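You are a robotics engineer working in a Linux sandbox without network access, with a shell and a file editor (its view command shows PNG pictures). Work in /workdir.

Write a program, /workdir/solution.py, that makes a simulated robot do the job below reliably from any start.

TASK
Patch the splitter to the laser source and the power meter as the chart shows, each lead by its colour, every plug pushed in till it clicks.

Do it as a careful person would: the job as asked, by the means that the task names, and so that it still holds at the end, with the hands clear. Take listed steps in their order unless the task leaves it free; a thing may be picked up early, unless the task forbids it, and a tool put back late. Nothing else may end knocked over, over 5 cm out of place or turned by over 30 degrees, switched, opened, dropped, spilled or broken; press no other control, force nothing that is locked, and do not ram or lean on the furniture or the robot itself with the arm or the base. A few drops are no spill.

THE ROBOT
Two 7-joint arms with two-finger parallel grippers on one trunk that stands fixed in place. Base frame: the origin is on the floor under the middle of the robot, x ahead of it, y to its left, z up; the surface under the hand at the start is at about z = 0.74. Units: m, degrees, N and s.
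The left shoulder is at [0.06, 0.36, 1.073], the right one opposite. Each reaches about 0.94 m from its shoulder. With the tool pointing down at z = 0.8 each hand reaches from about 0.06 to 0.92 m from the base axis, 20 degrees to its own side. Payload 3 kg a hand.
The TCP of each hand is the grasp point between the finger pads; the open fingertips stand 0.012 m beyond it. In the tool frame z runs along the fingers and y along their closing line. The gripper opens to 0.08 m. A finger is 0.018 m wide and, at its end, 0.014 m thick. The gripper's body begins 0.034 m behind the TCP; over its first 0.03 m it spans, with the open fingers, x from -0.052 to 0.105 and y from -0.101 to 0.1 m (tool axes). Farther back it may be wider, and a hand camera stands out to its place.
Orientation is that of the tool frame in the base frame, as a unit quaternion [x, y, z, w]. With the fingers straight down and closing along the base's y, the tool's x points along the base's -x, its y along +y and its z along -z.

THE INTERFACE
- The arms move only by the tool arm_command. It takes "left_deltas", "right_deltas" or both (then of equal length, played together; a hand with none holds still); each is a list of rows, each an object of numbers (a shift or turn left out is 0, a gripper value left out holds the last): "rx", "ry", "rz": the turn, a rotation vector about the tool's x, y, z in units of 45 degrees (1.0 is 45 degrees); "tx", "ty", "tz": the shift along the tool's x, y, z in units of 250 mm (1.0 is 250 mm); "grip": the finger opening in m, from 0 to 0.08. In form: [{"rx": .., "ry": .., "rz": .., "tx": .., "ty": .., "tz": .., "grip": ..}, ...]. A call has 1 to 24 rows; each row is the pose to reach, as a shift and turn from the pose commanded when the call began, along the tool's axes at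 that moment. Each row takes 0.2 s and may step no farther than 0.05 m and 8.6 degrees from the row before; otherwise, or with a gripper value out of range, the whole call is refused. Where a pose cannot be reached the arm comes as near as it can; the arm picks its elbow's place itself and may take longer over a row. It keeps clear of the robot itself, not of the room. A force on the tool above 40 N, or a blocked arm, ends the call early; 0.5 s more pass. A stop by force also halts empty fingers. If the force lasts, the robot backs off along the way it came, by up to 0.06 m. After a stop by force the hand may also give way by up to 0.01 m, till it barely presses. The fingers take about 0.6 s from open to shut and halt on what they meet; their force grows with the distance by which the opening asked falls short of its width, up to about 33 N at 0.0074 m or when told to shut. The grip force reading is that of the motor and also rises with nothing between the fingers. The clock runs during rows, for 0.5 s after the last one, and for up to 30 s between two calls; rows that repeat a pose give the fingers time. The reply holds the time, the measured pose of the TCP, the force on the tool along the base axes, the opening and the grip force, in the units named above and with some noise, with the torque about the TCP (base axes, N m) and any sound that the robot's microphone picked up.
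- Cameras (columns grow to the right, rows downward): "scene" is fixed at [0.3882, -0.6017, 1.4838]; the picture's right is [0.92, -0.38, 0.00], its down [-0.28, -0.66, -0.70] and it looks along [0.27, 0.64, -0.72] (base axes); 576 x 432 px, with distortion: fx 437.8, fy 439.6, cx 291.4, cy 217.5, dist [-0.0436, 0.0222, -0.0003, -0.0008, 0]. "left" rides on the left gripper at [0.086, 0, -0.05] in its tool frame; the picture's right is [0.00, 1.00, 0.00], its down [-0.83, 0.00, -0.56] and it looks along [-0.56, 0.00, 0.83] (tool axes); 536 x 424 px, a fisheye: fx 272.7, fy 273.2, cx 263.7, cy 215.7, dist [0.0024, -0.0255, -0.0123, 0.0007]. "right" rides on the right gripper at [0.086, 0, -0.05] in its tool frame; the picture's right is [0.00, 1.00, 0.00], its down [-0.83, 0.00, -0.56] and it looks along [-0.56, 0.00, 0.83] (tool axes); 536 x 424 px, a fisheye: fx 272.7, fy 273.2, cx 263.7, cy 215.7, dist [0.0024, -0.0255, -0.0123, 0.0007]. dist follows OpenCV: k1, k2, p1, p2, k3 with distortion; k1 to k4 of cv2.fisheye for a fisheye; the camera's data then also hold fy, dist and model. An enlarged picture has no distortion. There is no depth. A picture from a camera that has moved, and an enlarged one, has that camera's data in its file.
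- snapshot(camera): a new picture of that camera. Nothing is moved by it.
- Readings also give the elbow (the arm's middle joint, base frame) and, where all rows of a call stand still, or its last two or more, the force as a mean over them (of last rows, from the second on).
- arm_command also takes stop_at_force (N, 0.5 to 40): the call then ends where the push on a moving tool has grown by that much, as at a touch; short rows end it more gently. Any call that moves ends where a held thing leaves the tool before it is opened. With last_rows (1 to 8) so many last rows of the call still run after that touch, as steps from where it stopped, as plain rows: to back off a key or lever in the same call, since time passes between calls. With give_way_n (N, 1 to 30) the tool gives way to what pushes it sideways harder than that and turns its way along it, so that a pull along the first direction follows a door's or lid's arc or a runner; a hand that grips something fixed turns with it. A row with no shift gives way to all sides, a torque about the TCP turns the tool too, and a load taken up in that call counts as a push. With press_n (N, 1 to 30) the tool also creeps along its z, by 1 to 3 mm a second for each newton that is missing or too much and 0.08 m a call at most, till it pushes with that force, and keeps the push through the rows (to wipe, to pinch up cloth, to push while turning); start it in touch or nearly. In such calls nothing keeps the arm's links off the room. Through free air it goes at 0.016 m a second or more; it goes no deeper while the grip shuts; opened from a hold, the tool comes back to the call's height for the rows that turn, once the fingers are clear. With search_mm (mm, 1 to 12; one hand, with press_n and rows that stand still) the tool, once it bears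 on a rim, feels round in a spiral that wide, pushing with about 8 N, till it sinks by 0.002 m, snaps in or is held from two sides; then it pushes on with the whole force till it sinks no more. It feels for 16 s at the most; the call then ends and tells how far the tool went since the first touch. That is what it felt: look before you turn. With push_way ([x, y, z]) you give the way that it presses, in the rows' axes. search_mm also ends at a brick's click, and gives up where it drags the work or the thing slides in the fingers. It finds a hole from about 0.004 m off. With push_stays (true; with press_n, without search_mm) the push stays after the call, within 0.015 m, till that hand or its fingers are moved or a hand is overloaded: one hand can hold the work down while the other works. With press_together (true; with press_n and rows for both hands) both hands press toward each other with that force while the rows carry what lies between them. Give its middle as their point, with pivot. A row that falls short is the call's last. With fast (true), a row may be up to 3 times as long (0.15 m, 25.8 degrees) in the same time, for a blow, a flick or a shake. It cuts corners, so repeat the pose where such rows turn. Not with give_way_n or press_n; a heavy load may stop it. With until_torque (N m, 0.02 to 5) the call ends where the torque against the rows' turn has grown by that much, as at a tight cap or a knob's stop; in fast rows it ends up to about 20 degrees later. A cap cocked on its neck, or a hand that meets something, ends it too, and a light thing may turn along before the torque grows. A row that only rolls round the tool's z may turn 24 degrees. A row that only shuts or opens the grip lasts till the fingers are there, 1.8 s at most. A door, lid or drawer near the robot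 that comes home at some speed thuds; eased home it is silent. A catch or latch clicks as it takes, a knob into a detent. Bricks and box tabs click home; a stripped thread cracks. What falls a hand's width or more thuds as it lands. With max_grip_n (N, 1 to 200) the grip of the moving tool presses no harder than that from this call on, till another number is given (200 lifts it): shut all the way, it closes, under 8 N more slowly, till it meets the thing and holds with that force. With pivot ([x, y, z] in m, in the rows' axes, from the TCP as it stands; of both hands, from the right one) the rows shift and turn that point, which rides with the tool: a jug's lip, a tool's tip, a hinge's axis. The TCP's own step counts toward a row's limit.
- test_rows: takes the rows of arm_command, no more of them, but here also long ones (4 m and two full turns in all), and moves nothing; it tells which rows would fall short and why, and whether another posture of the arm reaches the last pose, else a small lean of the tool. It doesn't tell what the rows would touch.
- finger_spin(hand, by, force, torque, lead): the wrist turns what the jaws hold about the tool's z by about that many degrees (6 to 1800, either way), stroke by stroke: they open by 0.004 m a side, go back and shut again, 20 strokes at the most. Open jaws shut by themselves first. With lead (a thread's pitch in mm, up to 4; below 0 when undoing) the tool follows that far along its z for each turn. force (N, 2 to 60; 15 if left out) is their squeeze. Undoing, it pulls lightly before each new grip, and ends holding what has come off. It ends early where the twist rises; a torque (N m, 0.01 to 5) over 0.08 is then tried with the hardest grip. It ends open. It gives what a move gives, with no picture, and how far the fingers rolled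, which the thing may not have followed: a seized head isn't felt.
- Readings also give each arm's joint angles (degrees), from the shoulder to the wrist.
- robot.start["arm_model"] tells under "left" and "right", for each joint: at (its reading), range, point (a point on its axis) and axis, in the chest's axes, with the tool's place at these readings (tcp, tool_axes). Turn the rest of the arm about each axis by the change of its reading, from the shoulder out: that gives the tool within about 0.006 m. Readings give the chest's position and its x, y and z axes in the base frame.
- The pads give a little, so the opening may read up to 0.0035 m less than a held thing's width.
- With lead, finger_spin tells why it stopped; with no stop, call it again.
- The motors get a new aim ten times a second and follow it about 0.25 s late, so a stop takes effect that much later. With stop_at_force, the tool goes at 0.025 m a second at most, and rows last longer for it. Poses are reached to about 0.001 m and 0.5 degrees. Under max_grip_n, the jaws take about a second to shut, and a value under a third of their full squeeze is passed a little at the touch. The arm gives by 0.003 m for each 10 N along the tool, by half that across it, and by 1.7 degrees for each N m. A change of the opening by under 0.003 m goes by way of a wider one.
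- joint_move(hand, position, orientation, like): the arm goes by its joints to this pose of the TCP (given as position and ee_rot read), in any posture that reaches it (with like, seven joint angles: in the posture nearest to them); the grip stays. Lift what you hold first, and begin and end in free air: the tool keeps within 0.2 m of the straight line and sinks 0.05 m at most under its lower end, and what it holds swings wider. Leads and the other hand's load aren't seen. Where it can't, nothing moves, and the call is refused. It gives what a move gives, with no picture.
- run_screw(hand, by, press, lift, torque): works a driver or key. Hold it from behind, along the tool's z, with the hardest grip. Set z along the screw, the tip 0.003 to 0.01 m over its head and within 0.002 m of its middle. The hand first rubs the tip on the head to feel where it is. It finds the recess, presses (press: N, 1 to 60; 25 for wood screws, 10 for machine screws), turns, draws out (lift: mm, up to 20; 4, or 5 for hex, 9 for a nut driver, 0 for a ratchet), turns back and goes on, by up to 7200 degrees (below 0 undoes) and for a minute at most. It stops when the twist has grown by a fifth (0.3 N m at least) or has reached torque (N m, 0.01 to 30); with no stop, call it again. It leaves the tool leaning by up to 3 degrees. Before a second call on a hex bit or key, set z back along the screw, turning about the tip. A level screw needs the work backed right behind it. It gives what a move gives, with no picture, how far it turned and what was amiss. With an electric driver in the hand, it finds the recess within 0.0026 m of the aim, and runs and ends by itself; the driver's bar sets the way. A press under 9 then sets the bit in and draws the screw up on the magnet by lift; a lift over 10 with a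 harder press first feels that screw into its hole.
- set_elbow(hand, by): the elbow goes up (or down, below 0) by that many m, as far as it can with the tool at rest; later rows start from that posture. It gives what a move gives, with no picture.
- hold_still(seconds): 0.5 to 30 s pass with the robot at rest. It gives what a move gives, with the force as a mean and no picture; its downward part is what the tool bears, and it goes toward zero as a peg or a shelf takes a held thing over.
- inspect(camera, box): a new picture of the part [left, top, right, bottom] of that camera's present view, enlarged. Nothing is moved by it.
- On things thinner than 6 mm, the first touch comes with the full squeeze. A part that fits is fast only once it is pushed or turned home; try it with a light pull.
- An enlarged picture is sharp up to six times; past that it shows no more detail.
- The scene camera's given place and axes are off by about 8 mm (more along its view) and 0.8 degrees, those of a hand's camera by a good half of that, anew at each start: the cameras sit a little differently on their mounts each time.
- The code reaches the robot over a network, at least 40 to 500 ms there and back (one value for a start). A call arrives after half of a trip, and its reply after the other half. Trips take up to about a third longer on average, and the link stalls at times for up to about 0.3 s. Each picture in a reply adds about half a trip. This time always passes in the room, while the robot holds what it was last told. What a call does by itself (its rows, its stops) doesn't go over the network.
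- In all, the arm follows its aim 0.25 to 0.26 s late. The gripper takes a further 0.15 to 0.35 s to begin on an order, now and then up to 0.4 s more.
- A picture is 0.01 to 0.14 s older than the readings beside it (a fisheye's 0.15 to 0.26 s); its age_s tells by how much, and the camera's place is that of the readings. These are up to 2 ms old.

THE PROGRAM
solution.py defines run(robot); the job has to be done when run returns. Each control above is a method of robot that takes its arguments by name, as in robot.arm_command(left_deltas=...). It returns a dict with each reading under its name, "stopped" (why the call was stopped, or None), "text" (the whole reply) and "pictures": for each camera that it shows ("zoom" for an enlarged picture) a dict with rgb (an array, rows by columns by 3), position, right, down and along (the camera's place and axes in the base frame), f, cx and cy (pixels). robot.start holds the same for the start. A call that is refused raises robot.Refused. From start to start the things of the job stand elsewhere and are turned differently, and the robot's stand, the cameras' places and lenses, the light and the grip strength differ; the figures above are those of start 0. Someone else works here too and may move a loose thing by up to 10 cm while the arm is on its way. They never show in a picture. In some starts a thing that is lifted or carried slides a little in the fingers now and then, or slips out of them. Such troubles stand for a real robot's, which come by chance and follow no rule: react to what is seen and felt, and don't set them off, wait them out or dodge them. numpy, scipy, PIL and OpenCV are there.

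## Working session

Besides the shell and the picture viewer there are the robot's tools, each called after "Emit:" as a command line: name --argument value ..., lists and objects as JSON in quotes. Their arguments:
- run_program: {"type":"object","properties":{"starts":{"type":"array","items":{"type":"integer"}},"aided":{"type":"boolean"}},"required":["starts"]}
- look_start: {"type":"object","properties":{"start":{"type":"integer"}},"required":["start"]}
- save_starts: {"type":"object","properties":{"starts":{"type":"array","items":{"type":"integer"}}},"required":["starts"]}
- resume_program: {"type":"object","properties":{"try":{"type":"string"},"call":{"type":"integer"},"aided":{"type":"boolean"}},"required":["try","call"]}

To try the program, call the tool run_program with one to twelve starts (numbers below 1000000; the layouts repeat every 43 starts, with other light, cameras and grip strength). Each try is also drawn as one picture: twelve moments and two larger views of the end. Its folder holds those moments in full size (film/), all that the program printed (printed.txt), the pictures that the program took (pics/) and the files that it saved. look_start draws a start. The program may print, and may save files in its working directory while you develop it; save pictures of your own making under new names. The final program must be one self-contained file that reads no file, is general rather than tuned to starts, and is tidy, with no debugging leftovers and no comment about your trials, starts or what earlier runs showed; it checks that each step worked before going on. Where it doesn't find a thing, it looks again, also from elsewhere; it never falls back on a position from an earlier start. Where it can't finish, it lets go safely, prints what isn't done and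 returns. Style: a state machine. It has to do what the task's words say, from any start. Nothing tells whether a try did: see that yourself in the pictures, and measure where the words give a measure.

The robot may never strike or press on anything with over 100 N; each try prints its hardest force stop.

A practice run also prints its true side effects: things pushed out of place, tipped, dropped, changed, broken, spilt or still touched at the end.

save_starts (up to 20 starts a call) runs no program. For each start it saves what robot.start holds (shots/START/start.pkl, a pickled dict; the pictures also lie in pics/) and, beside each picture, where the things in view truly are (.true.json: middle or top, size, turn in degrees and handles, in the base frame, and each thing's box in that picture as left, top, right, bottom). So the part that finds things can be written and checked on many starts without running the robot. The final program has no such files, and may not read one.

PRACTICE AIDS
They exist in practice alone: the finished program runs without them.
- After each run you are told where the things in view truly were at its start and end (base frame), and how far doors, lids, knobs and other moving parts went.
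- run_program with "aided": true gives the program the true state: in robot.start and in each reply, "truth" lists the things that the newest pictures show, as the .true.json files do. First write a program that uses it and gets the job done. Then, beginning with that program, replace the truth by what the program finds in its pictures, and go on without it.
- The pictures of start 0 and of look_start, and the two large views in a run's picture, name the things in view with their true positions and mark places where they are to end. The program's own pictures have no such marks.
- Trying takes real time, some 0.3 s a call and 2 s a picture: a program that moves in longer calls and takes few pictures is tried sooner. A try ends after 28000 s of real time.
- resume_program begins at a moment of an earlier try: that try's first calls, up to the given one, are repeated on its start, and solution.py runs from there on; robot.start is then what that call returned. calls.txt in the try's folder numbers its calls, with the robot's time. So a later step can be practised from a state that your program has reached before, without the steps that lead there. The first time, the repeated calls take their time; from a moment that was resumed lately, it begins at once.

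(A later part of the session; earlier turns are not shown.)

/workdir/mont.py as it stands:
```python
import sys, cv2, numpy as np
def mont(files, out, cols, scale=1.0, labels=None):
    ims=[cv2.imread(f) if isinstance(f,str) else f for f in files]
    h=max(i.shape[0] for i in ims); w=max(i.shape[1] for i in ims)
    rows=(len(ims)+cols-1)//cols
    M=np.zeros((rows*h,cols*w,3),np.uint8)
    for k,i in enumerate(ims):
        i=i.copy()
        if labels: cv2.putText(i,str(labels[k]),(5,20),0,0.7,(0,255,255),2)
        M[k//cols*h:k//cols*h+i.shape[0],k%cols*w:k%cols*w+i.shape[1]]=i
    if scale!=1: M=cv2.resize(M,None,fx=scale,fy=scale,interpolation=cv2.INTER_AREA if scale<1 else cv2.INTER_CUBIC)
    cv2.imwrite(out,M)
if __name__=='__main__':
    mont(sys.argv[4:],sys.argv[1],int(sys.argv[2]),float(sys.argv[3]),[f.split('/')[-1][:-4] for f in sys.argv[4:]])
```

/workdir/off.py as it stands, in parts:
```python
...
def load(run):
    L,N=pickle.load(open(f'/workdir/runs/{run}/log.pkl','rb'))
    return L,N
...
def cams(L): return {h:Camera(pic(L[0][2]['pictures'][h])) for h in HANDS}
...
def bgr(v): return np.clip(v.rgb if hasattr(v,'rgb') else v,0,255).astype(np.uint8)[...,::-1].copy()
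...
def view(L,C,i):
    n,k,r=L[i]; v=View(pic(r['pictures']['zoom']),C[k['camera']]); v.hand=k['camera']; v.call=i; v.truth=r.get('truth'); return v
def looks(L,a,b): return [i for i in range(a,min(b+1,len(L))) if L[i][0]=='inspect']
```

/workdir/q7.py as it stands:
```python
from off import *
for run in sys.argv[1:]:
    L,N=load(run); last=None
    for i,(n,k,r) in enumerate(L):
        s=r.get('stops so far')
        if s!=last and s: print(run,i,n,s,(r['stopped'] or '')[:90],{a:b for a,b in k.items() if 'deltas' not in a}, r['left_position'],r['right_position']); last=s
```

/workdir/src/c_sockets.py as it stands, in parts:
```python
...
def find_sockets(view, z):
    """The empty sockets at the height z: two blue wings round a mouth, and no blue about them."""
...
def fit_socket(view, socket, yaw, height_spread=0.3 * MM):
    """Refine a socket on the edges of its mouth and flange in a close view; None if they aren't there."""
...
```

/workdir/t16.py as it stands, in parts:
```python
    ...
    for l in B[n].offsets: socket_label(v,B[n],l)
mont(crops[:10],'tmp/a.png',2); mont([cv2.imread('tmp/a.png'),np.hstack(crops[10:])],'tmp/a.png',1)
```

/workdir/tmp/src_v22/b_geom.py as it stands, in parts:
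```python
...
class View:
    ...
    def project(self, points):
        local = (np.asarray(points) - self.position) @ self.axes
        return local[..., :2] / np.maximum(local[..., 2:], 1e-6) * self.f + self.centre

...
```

Emit:
run_program --starts '[64,65,66,67,68,69,70,71,72,73,74,75]'

```text
start 64: the program ran to its end; ended at 1035 s after 674 calls; force stops 0; side effects: none; picture: runs/023_start64/film.png
truly, at the start (base frame, m): yellow test lead middle [0.584, 0.193, 0.742]; yellow plug middle [0.694, 0.26, 0.744], turned -71.0 degrees; yellow plug middle [0.712, 0.207, 0.744], turned -71.0 degrees; blue test lead middle [0.542, -0.225, 0.742]; blue plug middle [0.633, -0.123, 0.744], turned -53.0 degrees; blue plug middle [0.669, -0.196, 0.744], turned -66.0 degrees; orange test lead middle [0.588, 0.018, 0.742]; orange plug middle [0.702, 0.08, 0.744], turned -74.0 degrees; orange plug middle [0.717, 0.026, 0.744], turned -74.0 degrees; green test lead middle [0.626, -0.445, 0.742]; green plug middle [0.75, -0.407, 0.744], turned -85.0 degrees; green plug middle [0.754, -0.462, 0.744], turned -85.0 degrees; red test lead middle [0.59, -0.127, 0.742]; red plug middle [0.71, -0.077, 0.744], turned -79.0 degrees; red plug middle [0.719, -0.134, 0.744], turned -76.0 degrees; laser source middle [0.848, 0.21, 0.792], turned -86.0 degrees
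truly, at the end (base frame, m): yellow test lead middle [0.646, 0.146, 0.76]; yellow plug middle [0.764, 0.205, 0.782], turned -86.0 degrees; yellow plug middle [0.778, 0.085, 0.782], turned -90.0 degrees; blue test lead middle [0.649, -0.088, 0.759]; blue plug middle [0.776, 0.025, 0.782], turned -90.0 degrees; blue plug middle [0.754, -0.207, 0.782], turned -91.0 degrees; orange test lead middle [0.649, -0.128, 0.761]; orange plug middle [0.779, -0.015, 0.782], turned -90.0 degrees; orange plug middle [0.753, -0.248, 0.782], turned -91.0 degrees; green test lead middle [0.649, -0.169, 0.761]; green plug middle [0.778, -0.054, 0.782], turned -91.0 degrees; green plug middle [0.754, -0.288, 0.782], turned -91.0 degrees; red test lead middle [0.649, -0.202, 0.759]; red plug middle [0.777, -0.095, 0.782], turned -90.0 degrees; red plug middle [0.753, -0.328, 0.782], turned -91.0 degrees; laser source middle [0.848, 0.21, 0.792], turned -86.0 degrees
All five leads are patched; every plug clicked and is seen to be home.
began 01:58:26 real 1351 cpu 129 calls 674

start 65: the program ran to its end; ended at 1149 s after 766 calls; force stops 0; side effects: none; picture: runs/023_start65/film.png
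truly, at the start (base frame, m): yellow test lead middle [0.546, 0.236, 0.742]; yellow plug middle [0.646, 0.319, 0.744], turned -63.0 degrees; yellow plug middle [0.671, 0.269, 0.744], turned -63.0 degrees; blue test lead middle [0.53, -0.103, 0.742]; blue plug middle [0.656, -0.076, 0.744], turned -91.0 degrees; blue plug middle [0.656, -0.132, 0.744], turned -91.0 degrees; orange test lead middle [0.574, 0.09, 0.742]; orange plug middle [0.685, 0.158, 0.744], turned -71.0 degrees; orange plug middle [0.703, 0.105, 0.744], turned -71.0 degrees; green test lead middle [0.576, -0.298, 0.742]; green plug middle [0.662, -0.201, 0.744], turned -54.0 degrees; green plug middle [0.695, -0.247, 0.744], turned -54.0 degrees; red test lead middle [0.608, -0.106, 0.744]; red plug middle [0.723, -0.036, 0.744], turned -77.0 degrees; red plug middle [0.735, -0.091, 0.744], turned -77.0 degrees; power meter middle [0.859, -0.16, 0.792], turned -89.0 degrees
truly, at the end (base frame, m): yellow test lead middle [0.648, 0.269, 0.76]; yellow plug middle [0.778, 0.31, 0.782], turned -90.0 degrees; yellow plug middle [0.767, 0.198, 0.782], turned -94.0 degrees; blue test lead middle [0.651, 0.019, 0.76]; blue plug middle [0.762, 0.138, 0.782], turned -94.0 degrees; blue plug middle [0.772, -0.102, 0.782], turned -89.0 degrees; orange test lead middle [0.652, -0.022, 0.76]; orange plug middle [0.758, 0.099, 0.782], turned -94.0 degrees; orange plug middle [0.775, -0.141, 0.782], turned -89.0 degrees; green test lead middle [0.65, -0.062, 0.761]; green plug middle [0.755, 0.059, 0.782], turned -94.0 degrees; green plug middle [0.775, -0.182, 0.782], turned -88.0 degrees; red test lead middle [0.649, -0.111, 0.76]; red plug middle [0.753, 0.019, 0.781], turned -94.0 degrees; red plug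 middle [0.775, -0.222, 0.782], turned -89.0 degrees; laser source middle [0.862, 0.31, 0.792], turned -90.0 degrees
PICK: the fingers missed the red lead
PUSH: no click at socket 4, 11 mm past its mouth
ALIGN: the red plug lies badly in the fingers
All five leads are patched; every plug clicked and is seen to be home.
began 01:58:49 real 1454 cpu 141 calls 766

start 66: the program ran to its end; ended at 1304 s after 714 calls; force stops 0; side effects: none; picture: runs/023_start66/film.png
truly, at the start (base frame, m): yellow test lead middle [0.587, 0.24, 0.742]; yellow plug middle [0.691, 0.316, 0.744], turned -66.0 degrees; yellow plug middle [0.714, 0.265, 0.744], turned -66.0 degrees; blue test lead middle [0.535, -0.062, 0.742]; blue plug middle [0.662, -0.08, 0.744], turned -111.0 degrees; blue plug middle [0.643, -0.132, 0.744], turned -111.0 degrees; orange test lead middle [0.614, 0.078, 0.742]; orange plug middle [0.694, 0.18, 0.744], turned -54.0 degrees; orange plug middle [0.729, 0.136, 0.744], turned -54.0 degrees; green test lead middle [0.579, -0.24, 0.742]; green plug middle [0.7, -0.286, 0.744], turned -123.0 degrees; green plug middle [0.669, -0.333, 0.744], turned -123.0 degrees; red test lead middle [0.618, 0.047, 0.742]; red plug middle [0.748, 0.04, 0.744], turned -106.0 degrees; red plug middle [0.731, -0.015, 0.744], turned -103.0 degrees; power meter middle [0.845, -0.179, 0.792], turned -98.0 degrees
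truly, at the end (base frame, m): yellow test lead middle [0.642, 0.258, 0.759]; yellow plug middle [0.753, 0.318, 0.782], turned -97.0 degrees; yellow plug middle [0.777, 0.185, 0.782], turned -90.0 degrees; blue test lead middle [0.656, 0.016, 0.759]; blue plug middle [0.777, 0.125, 0.782], turned -90.0 degrees; blue plug middle [0.77, -0.108, 0.782], turned -98.0 degrees; orange test lead middle [0.653, -0.022, 0.762]; orange plug middle [0.763, -0.148, 0.782], turned 82.0 degrees; orange plug middle [0.778, 0.085, 0.782], turned 90.0 degrees; green test lead middle [0.651, -0.061, 0.761]; green plug middle [0.779, 0.045, 0.782], turned -90.0 degrees; green plug middle [0.759, -0.188, 0.782], turned -98.0 degrees; red test lead middle [0.652, -0.093, 0.759]; red plug middle [0.777, 0.005, 0.782], turned -90.0 degrees; red plug middle [0.752, -0.227, 0.782], turned -98.0 degrees; laser source middle [0.838, 0.307, 0.792], turned -97.0 degrees
All five leads are patched; every plug clicked and is seen to be home.
began 01:58:48 real 1455 cpu 132 calls 714

start 67: the program ran to its end; ended at 1067 s after 685 calls; force stops 0; side effects: none; picture: runs/023_start67/film.png
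truly, at the start (base frame, m): yellow test lead middle [0.596, 0.299, 0.742]; yellow plug middle [0.716, 0.252, 0.744], turned -124.0 degrees; yellow plug middle [0.685, 0.206, 0.744], turned -124.0 degrees; blue test lead middle [0.537, -0.108, 0.742]; blue plug middle [0.666, -0.095, 0.744], turned -97.0 degrees; blue plug middle [0.659, -0.151, 0.744], turned -97.0 degrees; orange test lead middle [0.553, 0.136, 0.742]; orange plug middle [0.681, 0.122, 0.744], turned -109.0 degrees; orange plug middle [0.663, 0.069, 0.744], turned -109.0 degrees; green test lead middle [0.525, -0.399, 0.742]; green plug middle [0.616, -0.307, 0.744], turned -57.0 degrees; green plug middle [0.646, -0.354, 0.744], turned -57.0 degrees; red test lead middle [0.564, -0.056, 0.742]; red plug middle [0.675, 0.011, 0.744], turned -72.0 degrees; red plug middle [0.693, -0.042, 0.744], turned -71.0 degrees; power meter middle [0.852, -0.218, 0.792], turned -93.0 degrees
truly, at the end (base frame, m): yellow test lead middle [0.64, 0.19, 0.761]; yellow plug middle [0.761, 0.248, 0.782], turned -78.0 degrees; yellow plug middle [0.769, 0.134, 0.782], turned -93.0 degrees; blue test lead middle [0.65, -0.037, 0.76]; blue plug middle [0.763, 0.075, 0.782], turned -93.0 degrees; blue plug middle [0.771, -0.153, 0.782], turned -93.0 degrees; orange test lead middle [0.648, -0.08, 0.761]; orange plug middle [0.762, 0.034, 0.782], turned -92.0 degrees; orange plug middle [0.77, -0.193, 0.782], turned -93.0 degrees; green test lead middle [0.645, -0.119, 0.761]; green plug middle [0.759, -0.005, 0.782], turned -93.0 degrees; green plug middle [0.768, -0.233, 0.782], turned -93.0 degrees; red test lead middle [0.643, -0.159, 0.759]; red plug middle [0.757, -0.046, 0.782], turned -92.0 degrees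; red plug middle [0.763, -0.273, 0.782], turned -94.0 degrees; laser source middle [0.843, 0.266, 0.792], turned -78.0 degrees
All five leads are patched; every plug clicked and is seen to be home.
began 01:58:25 real 1371 cpu 130 calls 685

start 68: the program ran to its end; ended at 1614 s after 910 calls; force stops 1, the hardest at 40 N; side effects: none; picture: runs/023_start68/film.png
truly, at the start (base frame, m): yellow test lead middle [0.584, 0.195, 0.742]; yellow plug middle [0.686, 0.274, 0.744], turned -65.0 degrees; yellow plug middle [0.71, 0.223, 0.744], turned -65.0 degrees; blue test lead middle [0.542, -0.245, 0.742]; blue plug middle [0.666, -0.21, 0.744], turned -87.0 degrees; blue plug middle [0.669, -0.266, 0.744], turned -87.0 degrees; orange test lead middle [0.561, 0.03, 0.742]; orange plug middle [0.689, 0.042, 0.744], turned -97.0 degrees; orange plug middle [0.682, -0.014, 0.744], turned -97.0 degrees; green test lead middle [0.607, -0.326, 0.742]; green plug middle [0.737, -0.314, 0.744], turned -124.0 degrees; green plug middle [0.706, -0.361, 0.744], turned -124.0 degrees; red test lead middle [0.591, -0.093, 0.742]; red plug middle [0.72, -0.098, 0.744], turned -104.0 degrees; red plug middle [0.706, -0.152, 0.744], turned -104.0 degrees; laser source middle [0.838, 0.206, 0.792], turned -99.0 degrees
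truly, at the end (base frame, m): yellow test lead middle [0.582, 0.199, 0.751]; yellow plug middle [0.754, 0.219, 0.782], turned -99.0 degrees; yellow plug middle [0.643, 0.101, 0.744], turned -110.0 degrees; blue test lead middle [0.657, -0.089, 0.759]; blue plug middle [0.777, 0.025, 0.782], turned -90.0 degrees; blue plug middle [0.772, -0.199, 0.782], turned -90.0 degrees; orange test lead middle [0.657, -0.125, 0.76]; orange plug middle [0.778, -0.015, 0.782], turned -90.0 degrees; orange plug middle [0.773, -0.239, 0.782], turned -90.0 degrees; green test lead middle [0.662, -0.188, 0.763]; green plug middle [0.779, -0.055, 0.782], turned -90.0 degrees; green plug middle [0.774, -0.279, 0.782], turned -89.0 degrees; red test lead middle [0.658, -0.207, 0.759]; red plug middle [0.777, -0.095, 0.782], turned -90.0 degrees; red plug middle [0.775, -0.319, 0.782], turned -90.0 degrees; laser source middle [0.838, 0.206, 0.792], turned -99.0 degrees
PUSH: no click at socket IN, 8 mm past its mouth
CARRY: the yellow plug lies badly in the fingers
PUSH: no click at socket IN, 10 mm past its mouth
CARRY: no yellow plug is seen between the fingers
PICK: the fingers missed the yellow lead
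PICK: the fingers missed the yellow lead
PICK: the fingers missed the yellow lead
PUSH: no click at socket IN, 8 mm past its mouth
CARRY: the yellow plug lies badly in the fingers
Not done: no plug in socket IN
began 01:59:15 real 1716 cpu 157 calls 910

start 69: the program ran to its end; ended at 1230 s after 725 calls; force stops 0; side effects: none; picture: runs/023_start69/film.png
truly, at the start (base frame, m): yellow test lead middle [0.562, 0.344, 0.742]; yellow plug middle [0.688, 0.315, 0.744], turned -116.0 degrees; yellow plug middle [0.664, 0.264, 0.744], turned -116.0 degrees; blue test lead middle [0.616, -0.236, 0.744]; blue plug middle [0.741, -0.197, 0.744], turned -84.0 degrees; blue plug middle [0.746, -0.252, 0.744], turned -84.0 degrees; orange test lead middle [0.591, 0.058, 0.743]; orange plug middle [0.683, 0.148, 0.744], turned -57.0 degrees; orange plug middle [0.714, 0.1, 0.744], turned -55.0 degrees; green test lead middle [0.515, -0.259, 0.742]; green plug middle [0.641, -0.286, 0.744], turned -115.0 degrees; green plug middle [0.618, -0.337, 0.744], turned -115.0 degrees; red test lead middle [0.591, -0.062, 0.742]; red plug middle [0.686, 0.02, 0.744], turned -67.0 degrees; red plug middle [0.718, -0.029, 0.744], turned -64.0 degrees; power meter middle [0.862, -0.22, 0.792], turned -90.0 degrees
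truly, at the end (base frame, m): yellow test lead middle [0.636, 0.204, 0.76]; yellow plug middle [0.756, 0.264, 0.782], turned -89.0 degrees; yellow plug middle [0.764, 0.143, 0.782], turned -87.0 degrees; blue test lead middle [0.656, -0.04, 0.761]; blue plug middle [0.767, 0.084, 0.782], turned -87.0 degrees; blue plug middle [0.777, -0.159, 0.782], turned -91.0 degrees; orange test lead middle [0.658, -0.083, 0.76]; orange plug middle [0.768, 0.044, 0.782], turned -87.0 degrees; orange plug middle [0.779, -0.2, 0.782], turned -90.0 degrees; green test lead middle [0.658, -0.123, 0.762]; green plug middle [0.771, 0.004, 0.782], turned -87.0 degrees; green plug middle [0.777, -0.24, 0.783], turned -90.0 degrees; red test lead middle [0.659, -0.162, 0.759]; red plug middle [0.773, -0.036, 0.782], turned -87.0 degrees; red plug middle [0.777, -0.279, 0.782], turned -91.0 degrees; laser source middle [0.841, 0.267, 0.792], turned -88.0 degrees
PUSH: no click at socket D, 4 mm past its mouth
All five leads are patched; every plug clicked and is seen to be home.
began 01:58:51 real 1484 cpu 140 calls 725

start 70: the program ran to its end; ended at 577 s after 360 calls; force stops 0; side effects: none; picture: runs/023_start70/film.png
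truly, at the start (base frame, m): yellow test lead middle [0.591, 0.255, 0.742]; yellow plug middle [0.684, 0.345, 0.744], turned -58.0 degrees; yellow plug middle [0.713, 0.298, 0.744], turned -58.0 degrees; blue test lead middle [0.594, -0.047, 0.742]; blue plug middle [0.721, -0.025, 0.744], turned -92.0 degrees; blue plug middle [0.719, -0.081, 0.744], turned -92.0 degrees; orange test lead middle [0.598, 0.156, 0.742]; orange plug middle [0.711, 0.219, 0.744], turned -73.0 degrees; orange plug middle [0.727, 0.165, 0.744], turned -73.0 degrees; green test lead middle [0.49, -0.177, 0.742]; green plug middle [0.609, -0.228, 0.744], turned -126.0 degrees; green plug middle [0.576, -0.274, 0.744], turned -126.0 degrees; red test lead middle [0.555, 0.023, 0.742]; red plug middle [0.677, 0.067, 0.744], turned -83.0 degrees; red plug middle [0.683, 0.013, 0.744], turned -83.0 degrees; laser source middle [0.84, 0.308, 0.792], turned -90.0 degrees
truly, at the end (base frame, m): yellow test lead middle [0.591, 0.255, 0.742]; yellow plug middle [0.684, 0.345, 0.744], turned -58.0 degrees; yellow plug middle [0.713, 0.298, 0.744], turned -58.0 degrees; blue test lead middle [0.594, -0.047, 0.742]; blue plug middle [0.721, -0.025, 0.744], turned -92.0 degrees; blue plug middle [0.719, -0.081, 0.744], turned -92.0 degrees; orange test lead middle [0.598, 0.156, 0.742]; orange plug middle [0.711, 0.219, 0.744], turned -73.0 degrees; orange plug middle [0.727, 0.165, 0.744], turned -73.0 degrees; green test lead middle [0.49, -0.177, 0.742]; green plug middle [0.609, -0.228, 0.744], turned -126.0 degrees; green plug middle [0.576, -0.274, 0.744], turned -126.0 degrees; red test lead middle [0.555, 0.023, 0.742]; red plug middle [0.677, 0.067, 0.744], turned -83.0 degrees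; red plug middle [0.683, 0.013, 0.744], turned -83.0 degrees; laser source middle [0.84, 0.308, 0.792], turned -90.0 degrees
CALIBRATE: the right camera's views of the meter don't agree
CALIBRATE: the right camera's views of the meter don't agree
CALIBRATE: the right camera's views of the meter don't agree
CALIBRATE: the right camera's views of the meter don't agree
CALIBRATE: the right camera's views of the meter don't agree
CALIBRATE: the right camera's views of the meter don't agree
CALIBRATE: the right camera's views of the meter don't agree
CALIBRATE: the right camera's views of the meter don't agree
CALIBRATE: the right camera's views of the meter don't agree
CALIBRATE: the right camera's views of the meter don't agree
CALIBRATE: the right camera's views of the meter don't agree
CALIBRATE: the right camera's views of the meter don't agree
Not done: no plug in socket OUT, IN, 1, 2, 3, 4, A, B, C, D
began 01:59:16 real 921 cpu 251 calls 360

start 71: the program ran to its end; ended at 1070 s after 668 calls; force stops 0; side effects: none; picture: runs/023_start71/film.png
truly, at the start (base frame, m): yellow test lead middle [0.593, 0.341, 0.742]; yellow plug middle [0.711, 0.394, 0.744], turned -78.0 degrees; yellow plug middle [0.723, 0.34, 0.744], turned -78.0 degrees; blue test lead middle [0.556, -0.02, 0.742]; blue plug middle [0.681, -0.051, 0.744], turned -116.0 degrees; blue plug middle [0.657, -0.101, 0.744], turned -116.0 degrees; orange test lead middle [0.558, 0.154, 0.742]; orange plug middle [0.686, 0.171, 0.744], turned -95.0 degrees; orange plug middle [0.681, 0.115, 0.744], turned -95.0 degrees; green test lead middle [0.523, -0.287, 0.742]; green plug middle [0.65, -0.262, 0.744], turned -91.0 degrees; green plug middle [0.649, -0.318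, 0.744], turned -91.0 degrees; red test lead middle [0.535, 0.028, 0.742]; red plug middle [0.66, 0.06, 0.744], turned -88.0 degrees; red plug middle [0.661, 0.004, 0.744], turned -88.0 degrees; power meter middle [0.846, -0.159, 0.792], turned -84.0 degrees
truly, at the end (base frame, m): yellow test lead middle [0.635, 0.261, 0.759]; yellow plug middle [0.756, 0.314, 0.782], turned -91.0 degrees; yellow plug middle [0.762, 0.196, 0.782], turned -89.0 degrees; blue test lead middle [0.644, 0.012, 0.759]; blue plug middle [0.763, 0.135, 0.782], turned -87.0 degrees; blue plug middle [0.755, -0.108, 0.782], turned -85.0 degrees; orange test lead middle [0.646, -0.027, 0.76]; orange plug middle [0.764, 0.095, 0.782], turned -87.0 degrees; orange plug middle [0.76, -0.147, 0.782], turned -86.0 degrees; green test lead middle [0.65, -0.072, 0.76]; green plug middle [0.768, 0.056, 0.782], turned -88.0 degrees; green plug middle [0.762, -0.188, 0.782], turned -84.0 degrees; red test lead middle [0.653, -0.112, 0.759]; red plug middle [0.768, 0.016, 0.782], turned -87.0 degrees; red plug middle [0.766, -0.227, 0.782], turned -85.0 degrees; laser source middle [0.841, 0.314, 0.792], turned -90.0 degrees
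All five leads are patched; every plug clicked and is seen to be home.
began 01:59:17 real 1333 cpu 127 calls 668

start 72: the program ran to its end; ended at 1132 s after 783 calls; force stops 0; side effects: none; picture: runs/023_start72/film.png
truly, at the start (base frame, m): yellow test lead middle [0.521, 0.185, 0.742]; yellow plug middle [0.637, 0.241, 0.744], turned -77.0 degrees; yellow plug middle [0.65, 0.187, 0.744], turned -77.0 degrees; blue test lead middle [0.592, -0.161, 0.742]; blue plug middle [0.718, -0.172, 0.744], turned -105.0 degrees; blue plug middle [0.707, -0.223, 0.744], turned -107.0 degrees; orange test lead middle [0.596, -0.044, 0.742]; orange plug middle [0.685, 0.05, 0.744], turned -56.0 degrees; orange plug middle [0.717, 0.003, 0.744], turned -56.0 degrees; green test lead middle [0.502, -0.273, 0.742]; green plug middle [0.618, -0.329, 0.744], turned -128.0 degrees; green plug middle [0.584, -0.373, 0.744], turned -128.0 degrees; red test lead middle [0.568, -0.083, 0.744]; red plug middle [0.718, -0.069, 0.744], turned -85.0 degrees; red plug middle [0.627, -0.029, 0.745], turned -37.0 degrees; laser source middle [0.843, 0.205, 0.792], turned -88.0 degrees
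truly, at the end (base frame, m): yellow test lead middle [0.644, 0.144, 0.76]; yellow plug middle [0.76, 0.201, 0.782], turned -87.0 degrees; yellow plug middle [0.777, 0.085, 0.782], turned -90.0 degrees; blue test lead middle [0.653, -0.079, 0.759]; blue plug middle [0.776, 0.025, 0.782], turned -90.0 degrees; blue plug middle [0.766, -0.2, 0.782], turned -91.0 degrees; orange test lead middle [0.653, -0.126, 0.76]; orange plug middle [0.776, -0.015, 0.782], turned -90.0 degrees; orange plug middle [0.766, -0.24, 0.782], turned -91.0 degrees; green test lead middle [0.653, -0.164, 0.759]; green plug middle [0.778, -0.055, 0.782], turned -90.0 degrees; green plug middle [0.765, -0.279, 0.782], turned -92.0 degrees; red test lead middle [0.676, -0.206, 0.765]; red plug middle [0.764, -0.32, 0.782], turned -90.0 degrees; red plug middle [0.777, -0.094, 0.781], turned -91.0 degrees; laser source middle [0.843, 0.205, 0.792], turned -88.0 degrees
LIFT: the red lead can't be taken by its loop
LIFT: the red lead can't be taken by its loop
LIFT: the red lead can't be taken by its loop
LIFT: the red lead can't be taken by its loop
LIFT: the red lead can't be taken by its loop
LIFT: the red lead can't be taken by its loop
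PICK: the fingers missed the red lead
All five leads are patched; every plug clicked and is seen to be home.
began 01:58:26 real 1493 cpu 171 calls 783

start 73: the program ran to its end; ended at 1024 s after 658 calls; force stops 0; side effects: none; picture: runs/023_start73/film.png
truly, at the start (base frame, m): yellow test lead middle [0.527, 0.234, 0.742]; yellow plug middle [0.656, 0.24, 0.744], turned -100.0 degrees; yellow plug middle [0.647, 0.185, 0.744], turned -100.0 degrees; blue test lead middle [0.569, -0.139, 0.742]; blue plug middle [0.694, -0.173, 0.744], turned -117.0 degrees; blue plug middle [0.668, -0.222, 0.744], turned -117.0 degrees; orange test lead middle [0.567, 0.016, 0.742]; orange plug middle [0.665, 0.101, 0.744], turned -62.0 degrees; orange plug middle [0.691, 0.052, 0.744], turned -62.0 degrees; green test lead middle [0.536, -0.396, 0.742]; green plug middle [0.661, -0.361, 0.744], turned -87.0 degrees; green plug middle [0.664, -0.417, 0.744], turned -87.0 degrees; red test lead middle [0.561, -0.072, 0.744]; red plug middle [0.679, -0.038, 0.744], turned -82.0 degrees; red plug middle [0.693, -0.084, 0.744], turned -85.0 degrees; laser source middle [0.836, 0.225, 0.792], turned -82.0 degrees
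truly, at the end (base frame, m): yellow test lead middle [0.625, 0.151, 0.759]; yellow plug middle [0.751, 0.213, 0.782], turned -82.0 degrees; yellow plug middle [0.748, 0.084, 0.781], turned -92.0 degrees; blue test lead middle [0.646, -0.101, 0.76]; blue plug middle [0.747, 0.023, 0.782], turned -91.0 degrees; blue plug middle [0.777, -0.21, 0.782], turned -90.0 degrees; orange test lead middle [0.646, -0.141, 0.76]; orange plug middle [0.746, -0.017, 0.782], turned -91.0 degrees; orange plug middle [0.777, -0.25, 0.782], turned -90.0 degrees; green test lead middle [0.644, -0.175, 0.76]; green plug middle [0.744, -0.056, 0.782], turned -92.0 degrees; green plug middle [0.777, -0.29, 0.782], turned -90.0 degrees; red test lead middle [0.645, -0.216, 0.758]; red plug middle [0.744, -0.097, 0.782], turned -91.0 degrees; red plug middle [0.776, -0.33, 0.782], turned -90.0 degrees; laser source middle [0.836, 0.225, 0.792], turned -82.0 degrees
All five leads are patched; every plug clicked and is seen to be home.
began 01:58:47 real 1316 cpu 127 calls 658

start 74: the program ran to its end; ended at 1117 s after 733 calls; force stops 0; side effects: none; picture: runs/023_start74/film.png
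truly, at the start (base frame, m): yellow test lead middle [0.538, 0.188, 0.742]; yellow plug middle [0.662, 0.225, 0.744], turned -86.0 degrees; yellow plug middle [0.666, 0.169, 0.744], turned -86.0 degrees; blue test lead middle [0.58, -0.211, 0.743]; blue plug middle [0.726, -0.219, 0.744], turned -97.0 degrees; blue plug middle [0.678, -0.252, 0.744], turned -99.0 degrees; orange test lead middle [0.582, -0.027, 0.742]; orange plug middle [0.703, 0.015, 0.744], turned -83.0 degrees; orange plug middle [0.71, -0.04, 0.744], turned -83.0 degrees; green test lead middle [0.529, -0.447, 0.742]; green plug middle [0.628, -0.365, 0.744], turned -63.0 degrees; green plug middle [0.654, -0.415, 0.744], turned -63.0 degrees; red test lead middle [0.564, -0.154, 0.742]; red plug middle [0.676, -0.091, 0.744], turned -74.0 degrees; red plug middle [0.692, -0.145, 0.744], turned -74.0 degrees; power meter middle [0.84, -0.324, 0.792], turned -93.0 degrees
truly, at the end (base frame, m): yellow test lead middle [0.64, 0.093, 0.76]; yellow plug middle [0.753, 0.145, 0.782], turned -89.0 degrees; yellow plug middle [0.776, 0.032, 0.782], turned -95.0 degrees; blue test lead middle [0.649, -0.139, 0.759]; blue plug middle [0.772, -0.028, 0.782], turned -94.0 degrees; blue plug middle [0.76, -0.259, 0.782], turned -93.0 degrees; orange test lead middle [0.645, -0.179, 0.761]; orange plug middle [0.769, -0.068, 0.782], turned -94.0 degrees; orange plug middle [0.757, -0.299, 0.782], turned -93.0 degrees; green test lead middle [0.643, -0.219, 0.761]; green plug middle [0.765, -0.108, 0.782], turned -94.0 degrees; green plug middle [0.756, -0.339, 0.782], turned -93.0 degrees; red test lead middle [0.643, -0.257, 0.759]; red plug middle [0.764, -0.148, 0.782], turned -94.0 degrees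; red plug middle [0.754, -0.379, 0.782], turned -93.0 degrees; power meter middle [0.84, -0.324, 0.792], turned -93.0 degrees
ALIGN: the yellow plug lies badly in the fingers
All five leads are patched; every plug clicked and is seen to be home.
began 01:59:16 real 1361 cpu 134 calls 733

start 75: the program ran to its end; ended at 997 s after 646 calls; force stops 0; side effects: none; picture: runs/023_start75/film.png
truly, at the start (base frame, m): yellow test lead middle [0.588, 0.284, 0.742]; yellow plug middle [0.703, 0.226, 0.744], turned -129.0 degrees; yellow plug middle [0.668, 0.183, 0.744], turned -129.0 degrees; blue test lead middle [0.578, -0.248, 0.742]; blue plug middle [0.689, -0.183, 0.744], turned -72.0 degrees; blue plug middle [0.706, -0.236, 0.744], turned -72.0 degrees; orange test lead middle [0.599, 0.13, 0.742]; orange plug middle [0.728, 0.124, 0.744], turned -105.0 degrees; orange plug middle [0.714, 0.07, 0.744], turned -105.0 degrees; green test lead middle [0.624, -0.487, 0.742]; green plug middle [0.717, -0.396, 0.744], turned -58.0 degrees; green plug middle [0.746, -0.444, 0.744], turned -58.0 degrees; red test lead middle [0.556, -0.023, 0.742]; red plug middle [0.685, -0.011, 0.744], turned -98.0 degrees; red plug middle [0.677, -0.067, 0.744], turned -98.0 degrees; laser source middle [0.841, 0.2, 0.792], turned -92.0 degrees
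truly, at the end (base frame, m): yellow test lead middle [0.635, 0.14, 0.76]; yellow plug middle [0.757, 0.203, 0.782], turned -92.0 degrees; yellow plug middle [0.761, 0.069, 0.782], turned -88.0 degrees; blue test lead middle [0.639, -0.1, 0.759]; blue plug middle [0.766, 0.009, 0.782], turned -87.0 degrees; blue plug middle [0.75, -0.212, 0.782], turned -93.0 degrees; orange test lead middle [0.636, -0.142, 0.761]; orange plug middle [0.766, -0.032, 0.782], turned -87.0 degrees; orange plug middle [0.746, -0.252, 0.782], turned -92.0 degrees; green test lead middle [0.636, -0.18, 0.761]; green plug middle [0.767, -0.071, 0.782], turned -88.0 degrees; green plug middle [0.744, -0.292, 0.782], turned -92.0 degrees; red test lead middle [0.637, -0.217, 0.759]; red plug middle [0.769, -0.111, 0.782], turned -88.0 degrees; red plug middle [0.742, -0.332, 0.782], turned -93.0 degrees; power meter middle [0.83, -0.275, 0.792], turned -93.0 degrees
All five leads are patched; every plug clicked and is seen to be home.
began 01:58:25 real 1294 cpu 128 calls 646
```

```bash
cd /workdir && python3 rep.py 023_start68 | tail -12 | cut -c1-260; python3 q7.py 023_start68 | cut -c1-250; python3 rep.py 023_start65 | head -7 | cut -c1-260; python3 rep.py 023_start72 | head -14 | cut -c1-200; python3 rep.py 023_start69 023_start74 | grep -E "CAR@|!!" | cut -c1-260
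```

```text
[478] 3p green(535,-133,63)->3 rr s-3 y63 t20 c0.3 gap8.4 @493 CAR | aim -4.0,-0.3,0.6 REL@514 d12 F-1,-2,0 
[525] 2p LIFT yellow (509,169) s-238 y-73 c3.4 gap2.0 @534 to (517,150) 
[550] 3p yellow(513,186,1)->OUT ll s-3 y1 t20 c0.0 gap8.2 @566 CAR | aim -4.7,0.4,0.3 REL@586 d10 F-7,-1,0 
[599] 1p yellow(540,105,-69)->IN ll s-19 y-69 t20 c2.1 gap7.9 @614 CAR | aim -5.3,-0.5,0.6 CAR@635 d-16 F0,-0,0 !!carry@638: the yellow plug lies badly in the fingers 
[654] 2p yellow(666,105,-9)->IN ll s-19 y-9 t20 c1.8 gap7.9 @669 CAR | aim -4.8,0.5,0.5 CAR@691 d-15 F0,-0,1 !!measure_held@695: no yellow plug is seen between the fingers !!carry@695: no yellow plug is seen between the fingers 
[709] 1p !!grasp@722: the fingers missed the yellow lead !!pick@722: the fingers missed the yellow lead 
[730] 1p yellow(666,103,-21)->IN ll s-3 y-21 t20 c2.9 gap8.2 @747 LAY 
[762] 1p !!grasp@776: the fingers missed the yellow lead !!pick@776: the fingers missed the yellow lead 
[784] 1p !!grasp@800: the fingers missed the yellow lead !!pick@800: the fingers missed the yellow lead 
[808] 2p yellow(634,104,-27)->IN ll s-7 y-27 t20 c3.1 gap7.6 @825 LAY 
[841] 2p yellow(603,99,-38)->IN ll s-19 y-38 t20 c2.0 gap7.9 @858 CAR | aim -4.5,-0.4,0.8 CAR@880 d-15 F0,-0,-0 !!carry@883: the yellow plug lies badly in the fingers 
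[897] 1p 
023_start68 49 arm_command 1, the hardest at 40 N stopped in row 7 (right hand): the force on the tool passed its limit at 40 N (the reading {'stop_at_force': 3} [0.6015, 0.321, 1.03] [0.5136, -0.0815, 0.7523]
023_start65 
[42] 12p LIFT red (527,-129) s-238 y98 c3.2 gap2.1 @52 to (497,-231) 
[72] 12p red(522,-293,-21)->D rr s1 y-21 t20 c0.6 gap8.6 @90 CAR | aim -3.7,0.1,0.0 REL@114 d11 F-7,-1,-2 
[127] 11p !!grasp@141: the fingers missed the red lead !!pick@141: the fingers missed the red lead 
[149] 10p red(526,-159,54)->4 rr s-19 y54 t20 c2.0 gap7.9 @165 CAR | aim -4.2,-0.3,0.7 CAR@189 d-18 F0,-1,-0 !!align@199: the red plug lies badly in the fingers 
[213] 9p red(666,-28,18)->4 rr s-3 y18 t20 c0.1 gap8.5 @227 CAR | aim -4.2,-0.5,0.4 REL@251 d11 F-7,-2,1 
[262] 10p LIFT orange (496,73) s-238 y-80 c3.4 gap2.4 @271 to (517,29) 
023_start72 
[41] 10p LIFT red (490,-87) s-238 y79 c3.4 gap1.7 @51 to (494,-297) 
[70] 10p !!lift@77: the red lead can't be taken by its loop 
[83] 10p !!lift@90: the red lead can't be taken by its loop 
[96] 11p !!lift@103: the red lead can't be taken by its loop 
[109] 10p LIFT blue (513,-145) s-238 y86 c3.4 gap1.4 @119 to (494,53) 
[135] 10p blue(497,87,0)->1 ll s-3 y0 t20 c0.0 gap7.9 @150 CAR | aim -4.9,-0.1,0.4 REL@170 d10 F-7,1,0 
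[181] 9p blue(512,1,-21)->A rr s-3 y-21 t20 c0.1 gap8.1 @195 CAR | aim -4.9,0.1,0.4 REL@216 d10 F-6,-0,3 
[227] 8p LIFT orange (518,-80) s-238 y107 c3.2 gap1.7 @236 to (514,-127) 
[254] 8p orange(517,-160,-1)->B rr s-3 y-1 t20 c0.0 gap8.5 @268 CAR | aim -4.9,0.3,0.2 REL@292 d10 F-8,-0,2 
[303] 7p orange(530,-81,80)->2 rr s-3 y80 t20 c0.3 gap8.4 @317 CAR | aim -4.5,-0.6,-0.1 REL@340 d11 F-8,-0,1 
[351] 6p !!lift@358: the red lead can't be taken by its loop 
[364] 6p LIFT green (444,-219) s-238 y44 c3.0 gap1.3 @373 to (514,-167) 
[389] 6p green(510,-129,1)->3 rr s-3 y1 t20 c0.0 gap8.2 @403 CAR | aim -5.0,-0.1,0.4 REL@424 d11 F-6,-1,2 
[147] 10p red(622,-168,-43)->D rr s-19 y-43 t20 c2.0 gap7.9 @161 CAR | aim -3.1,0.3,-0.4 CAR@186 d-15 F0,-1,1 | aim -4.3,-0.1,0.2 REL@213 d12 F-8,2,-1 
[634] 1p yellow(526,31,-72)->IN ll s-19 y-72 t20 c2.1 gap7.9 @650 CAR !!align@660: the yellow plug lies badly in the fingers 
```

```bash
cd /workdir && python3 - <<'E'
from off import *
run='023_start70'; L,N=load(run); C=cams(L)
I=[i for i in looks(L,1,34) if L[i][1]['camera']=='right']; print(I)
ims=[]
for i in I:
    v=view(L,C,i); S=find_sockets(v,0.782); im=bgr(v)
    for s in S:
        p=v.project(s.centre).astype(int); cv2.circle(im,tuple(map(int,p)),12,(0,255,255),1); cv2.putText(im,s.face[0],tuple(map(int,p+[8,-8])),0,0.6,(0,255,255),1)
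    print(i,[(s.face,np.round(s.centre[:2]*1000).astype(int).tolist(),fit_socket(v,s,0,0.01) is not None) for s in S])
    k=500/max(im.shape[:2]); ims.append(cv2.resize(im,None,fx=k,fy=k))
mont(ims,'tmp/a.png',4,1.0,[str(i) for i in I])
print([ (n['name'],n['boxes']['meter'][:2],n['cams']['right']) for n in N if n['kind']=='state'][:4])
E
```

```text
[4, 9, 13, 17, 21, 25, 29, 33]
4 [('teal', [779, -227], True), ('teal', [781, -184], True), ('teal', [782, -142], True), ('teal', [785, -98], True)]
9 [('teal', [780, -229], True), ('teal', [782, -184], True), ('teal', [784, -139], True), ('teal', [787, -94], True)]
13 [('teal', [786, -97], True), ('teal', [784, -142], True), ('teal', [782, -187], True), ('teal', [779, -232], True)]
17 [('teal', [786, -100], True), ('teal', [784, -145], True), ('teal', [782, -189], True), ('teal', [780, -234], True)]
21 [('teal', [782, -225], True), ('teal', [784, -180], True), ('teal', [786, -135], True), ('teal', [788, -90], True)]
25 [('teal', [782, -225], True), ('teal', [783, -180], True), ('teal', [785, -135], True), ('teal', [787, -91], True)]
29 [('teal', [786, -229], True), ('teal', [788, -183], True), ('teal', [789, -138], True), ('teal', [791, -92], True)]
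33 [('teal', [778, -227], True), ('teal', [780, -185], True), ('teal', [782, -142], True), ('teal', [784, -100], True)]
[('find_boxes', (None, 0.0), (array([0., 0., 0., 0., 0., 0.]), 0.782)), ('calibrate', (array([ 0.76940393, -0.17641348,  0.782     ]), np.float64(-3.638663629682083)), (array([0., 0., 0., 0., 0., 0.]), 0.782)), ('recover', (array([ 0.77550493, -0.1639745 ,  0.76115104]), np.float64(2.506170480437636)), (array([ 0.06192607,  0.052711  ,  0.05032285,  0.36191549, -0.29258574, -0.05558734]), np.float64(0.7611510370567446))), ('find_boxes', (array([ 0.77550493, -0.1639745 ,  0.76115104]), np.float64(2.506170480437636)), (array([ 0.06192607,  0.052711  ,  0.05032285,  0.36191549, -0.29258574, -0.05558734]), np.float64(0.7611510370567446)))]
```

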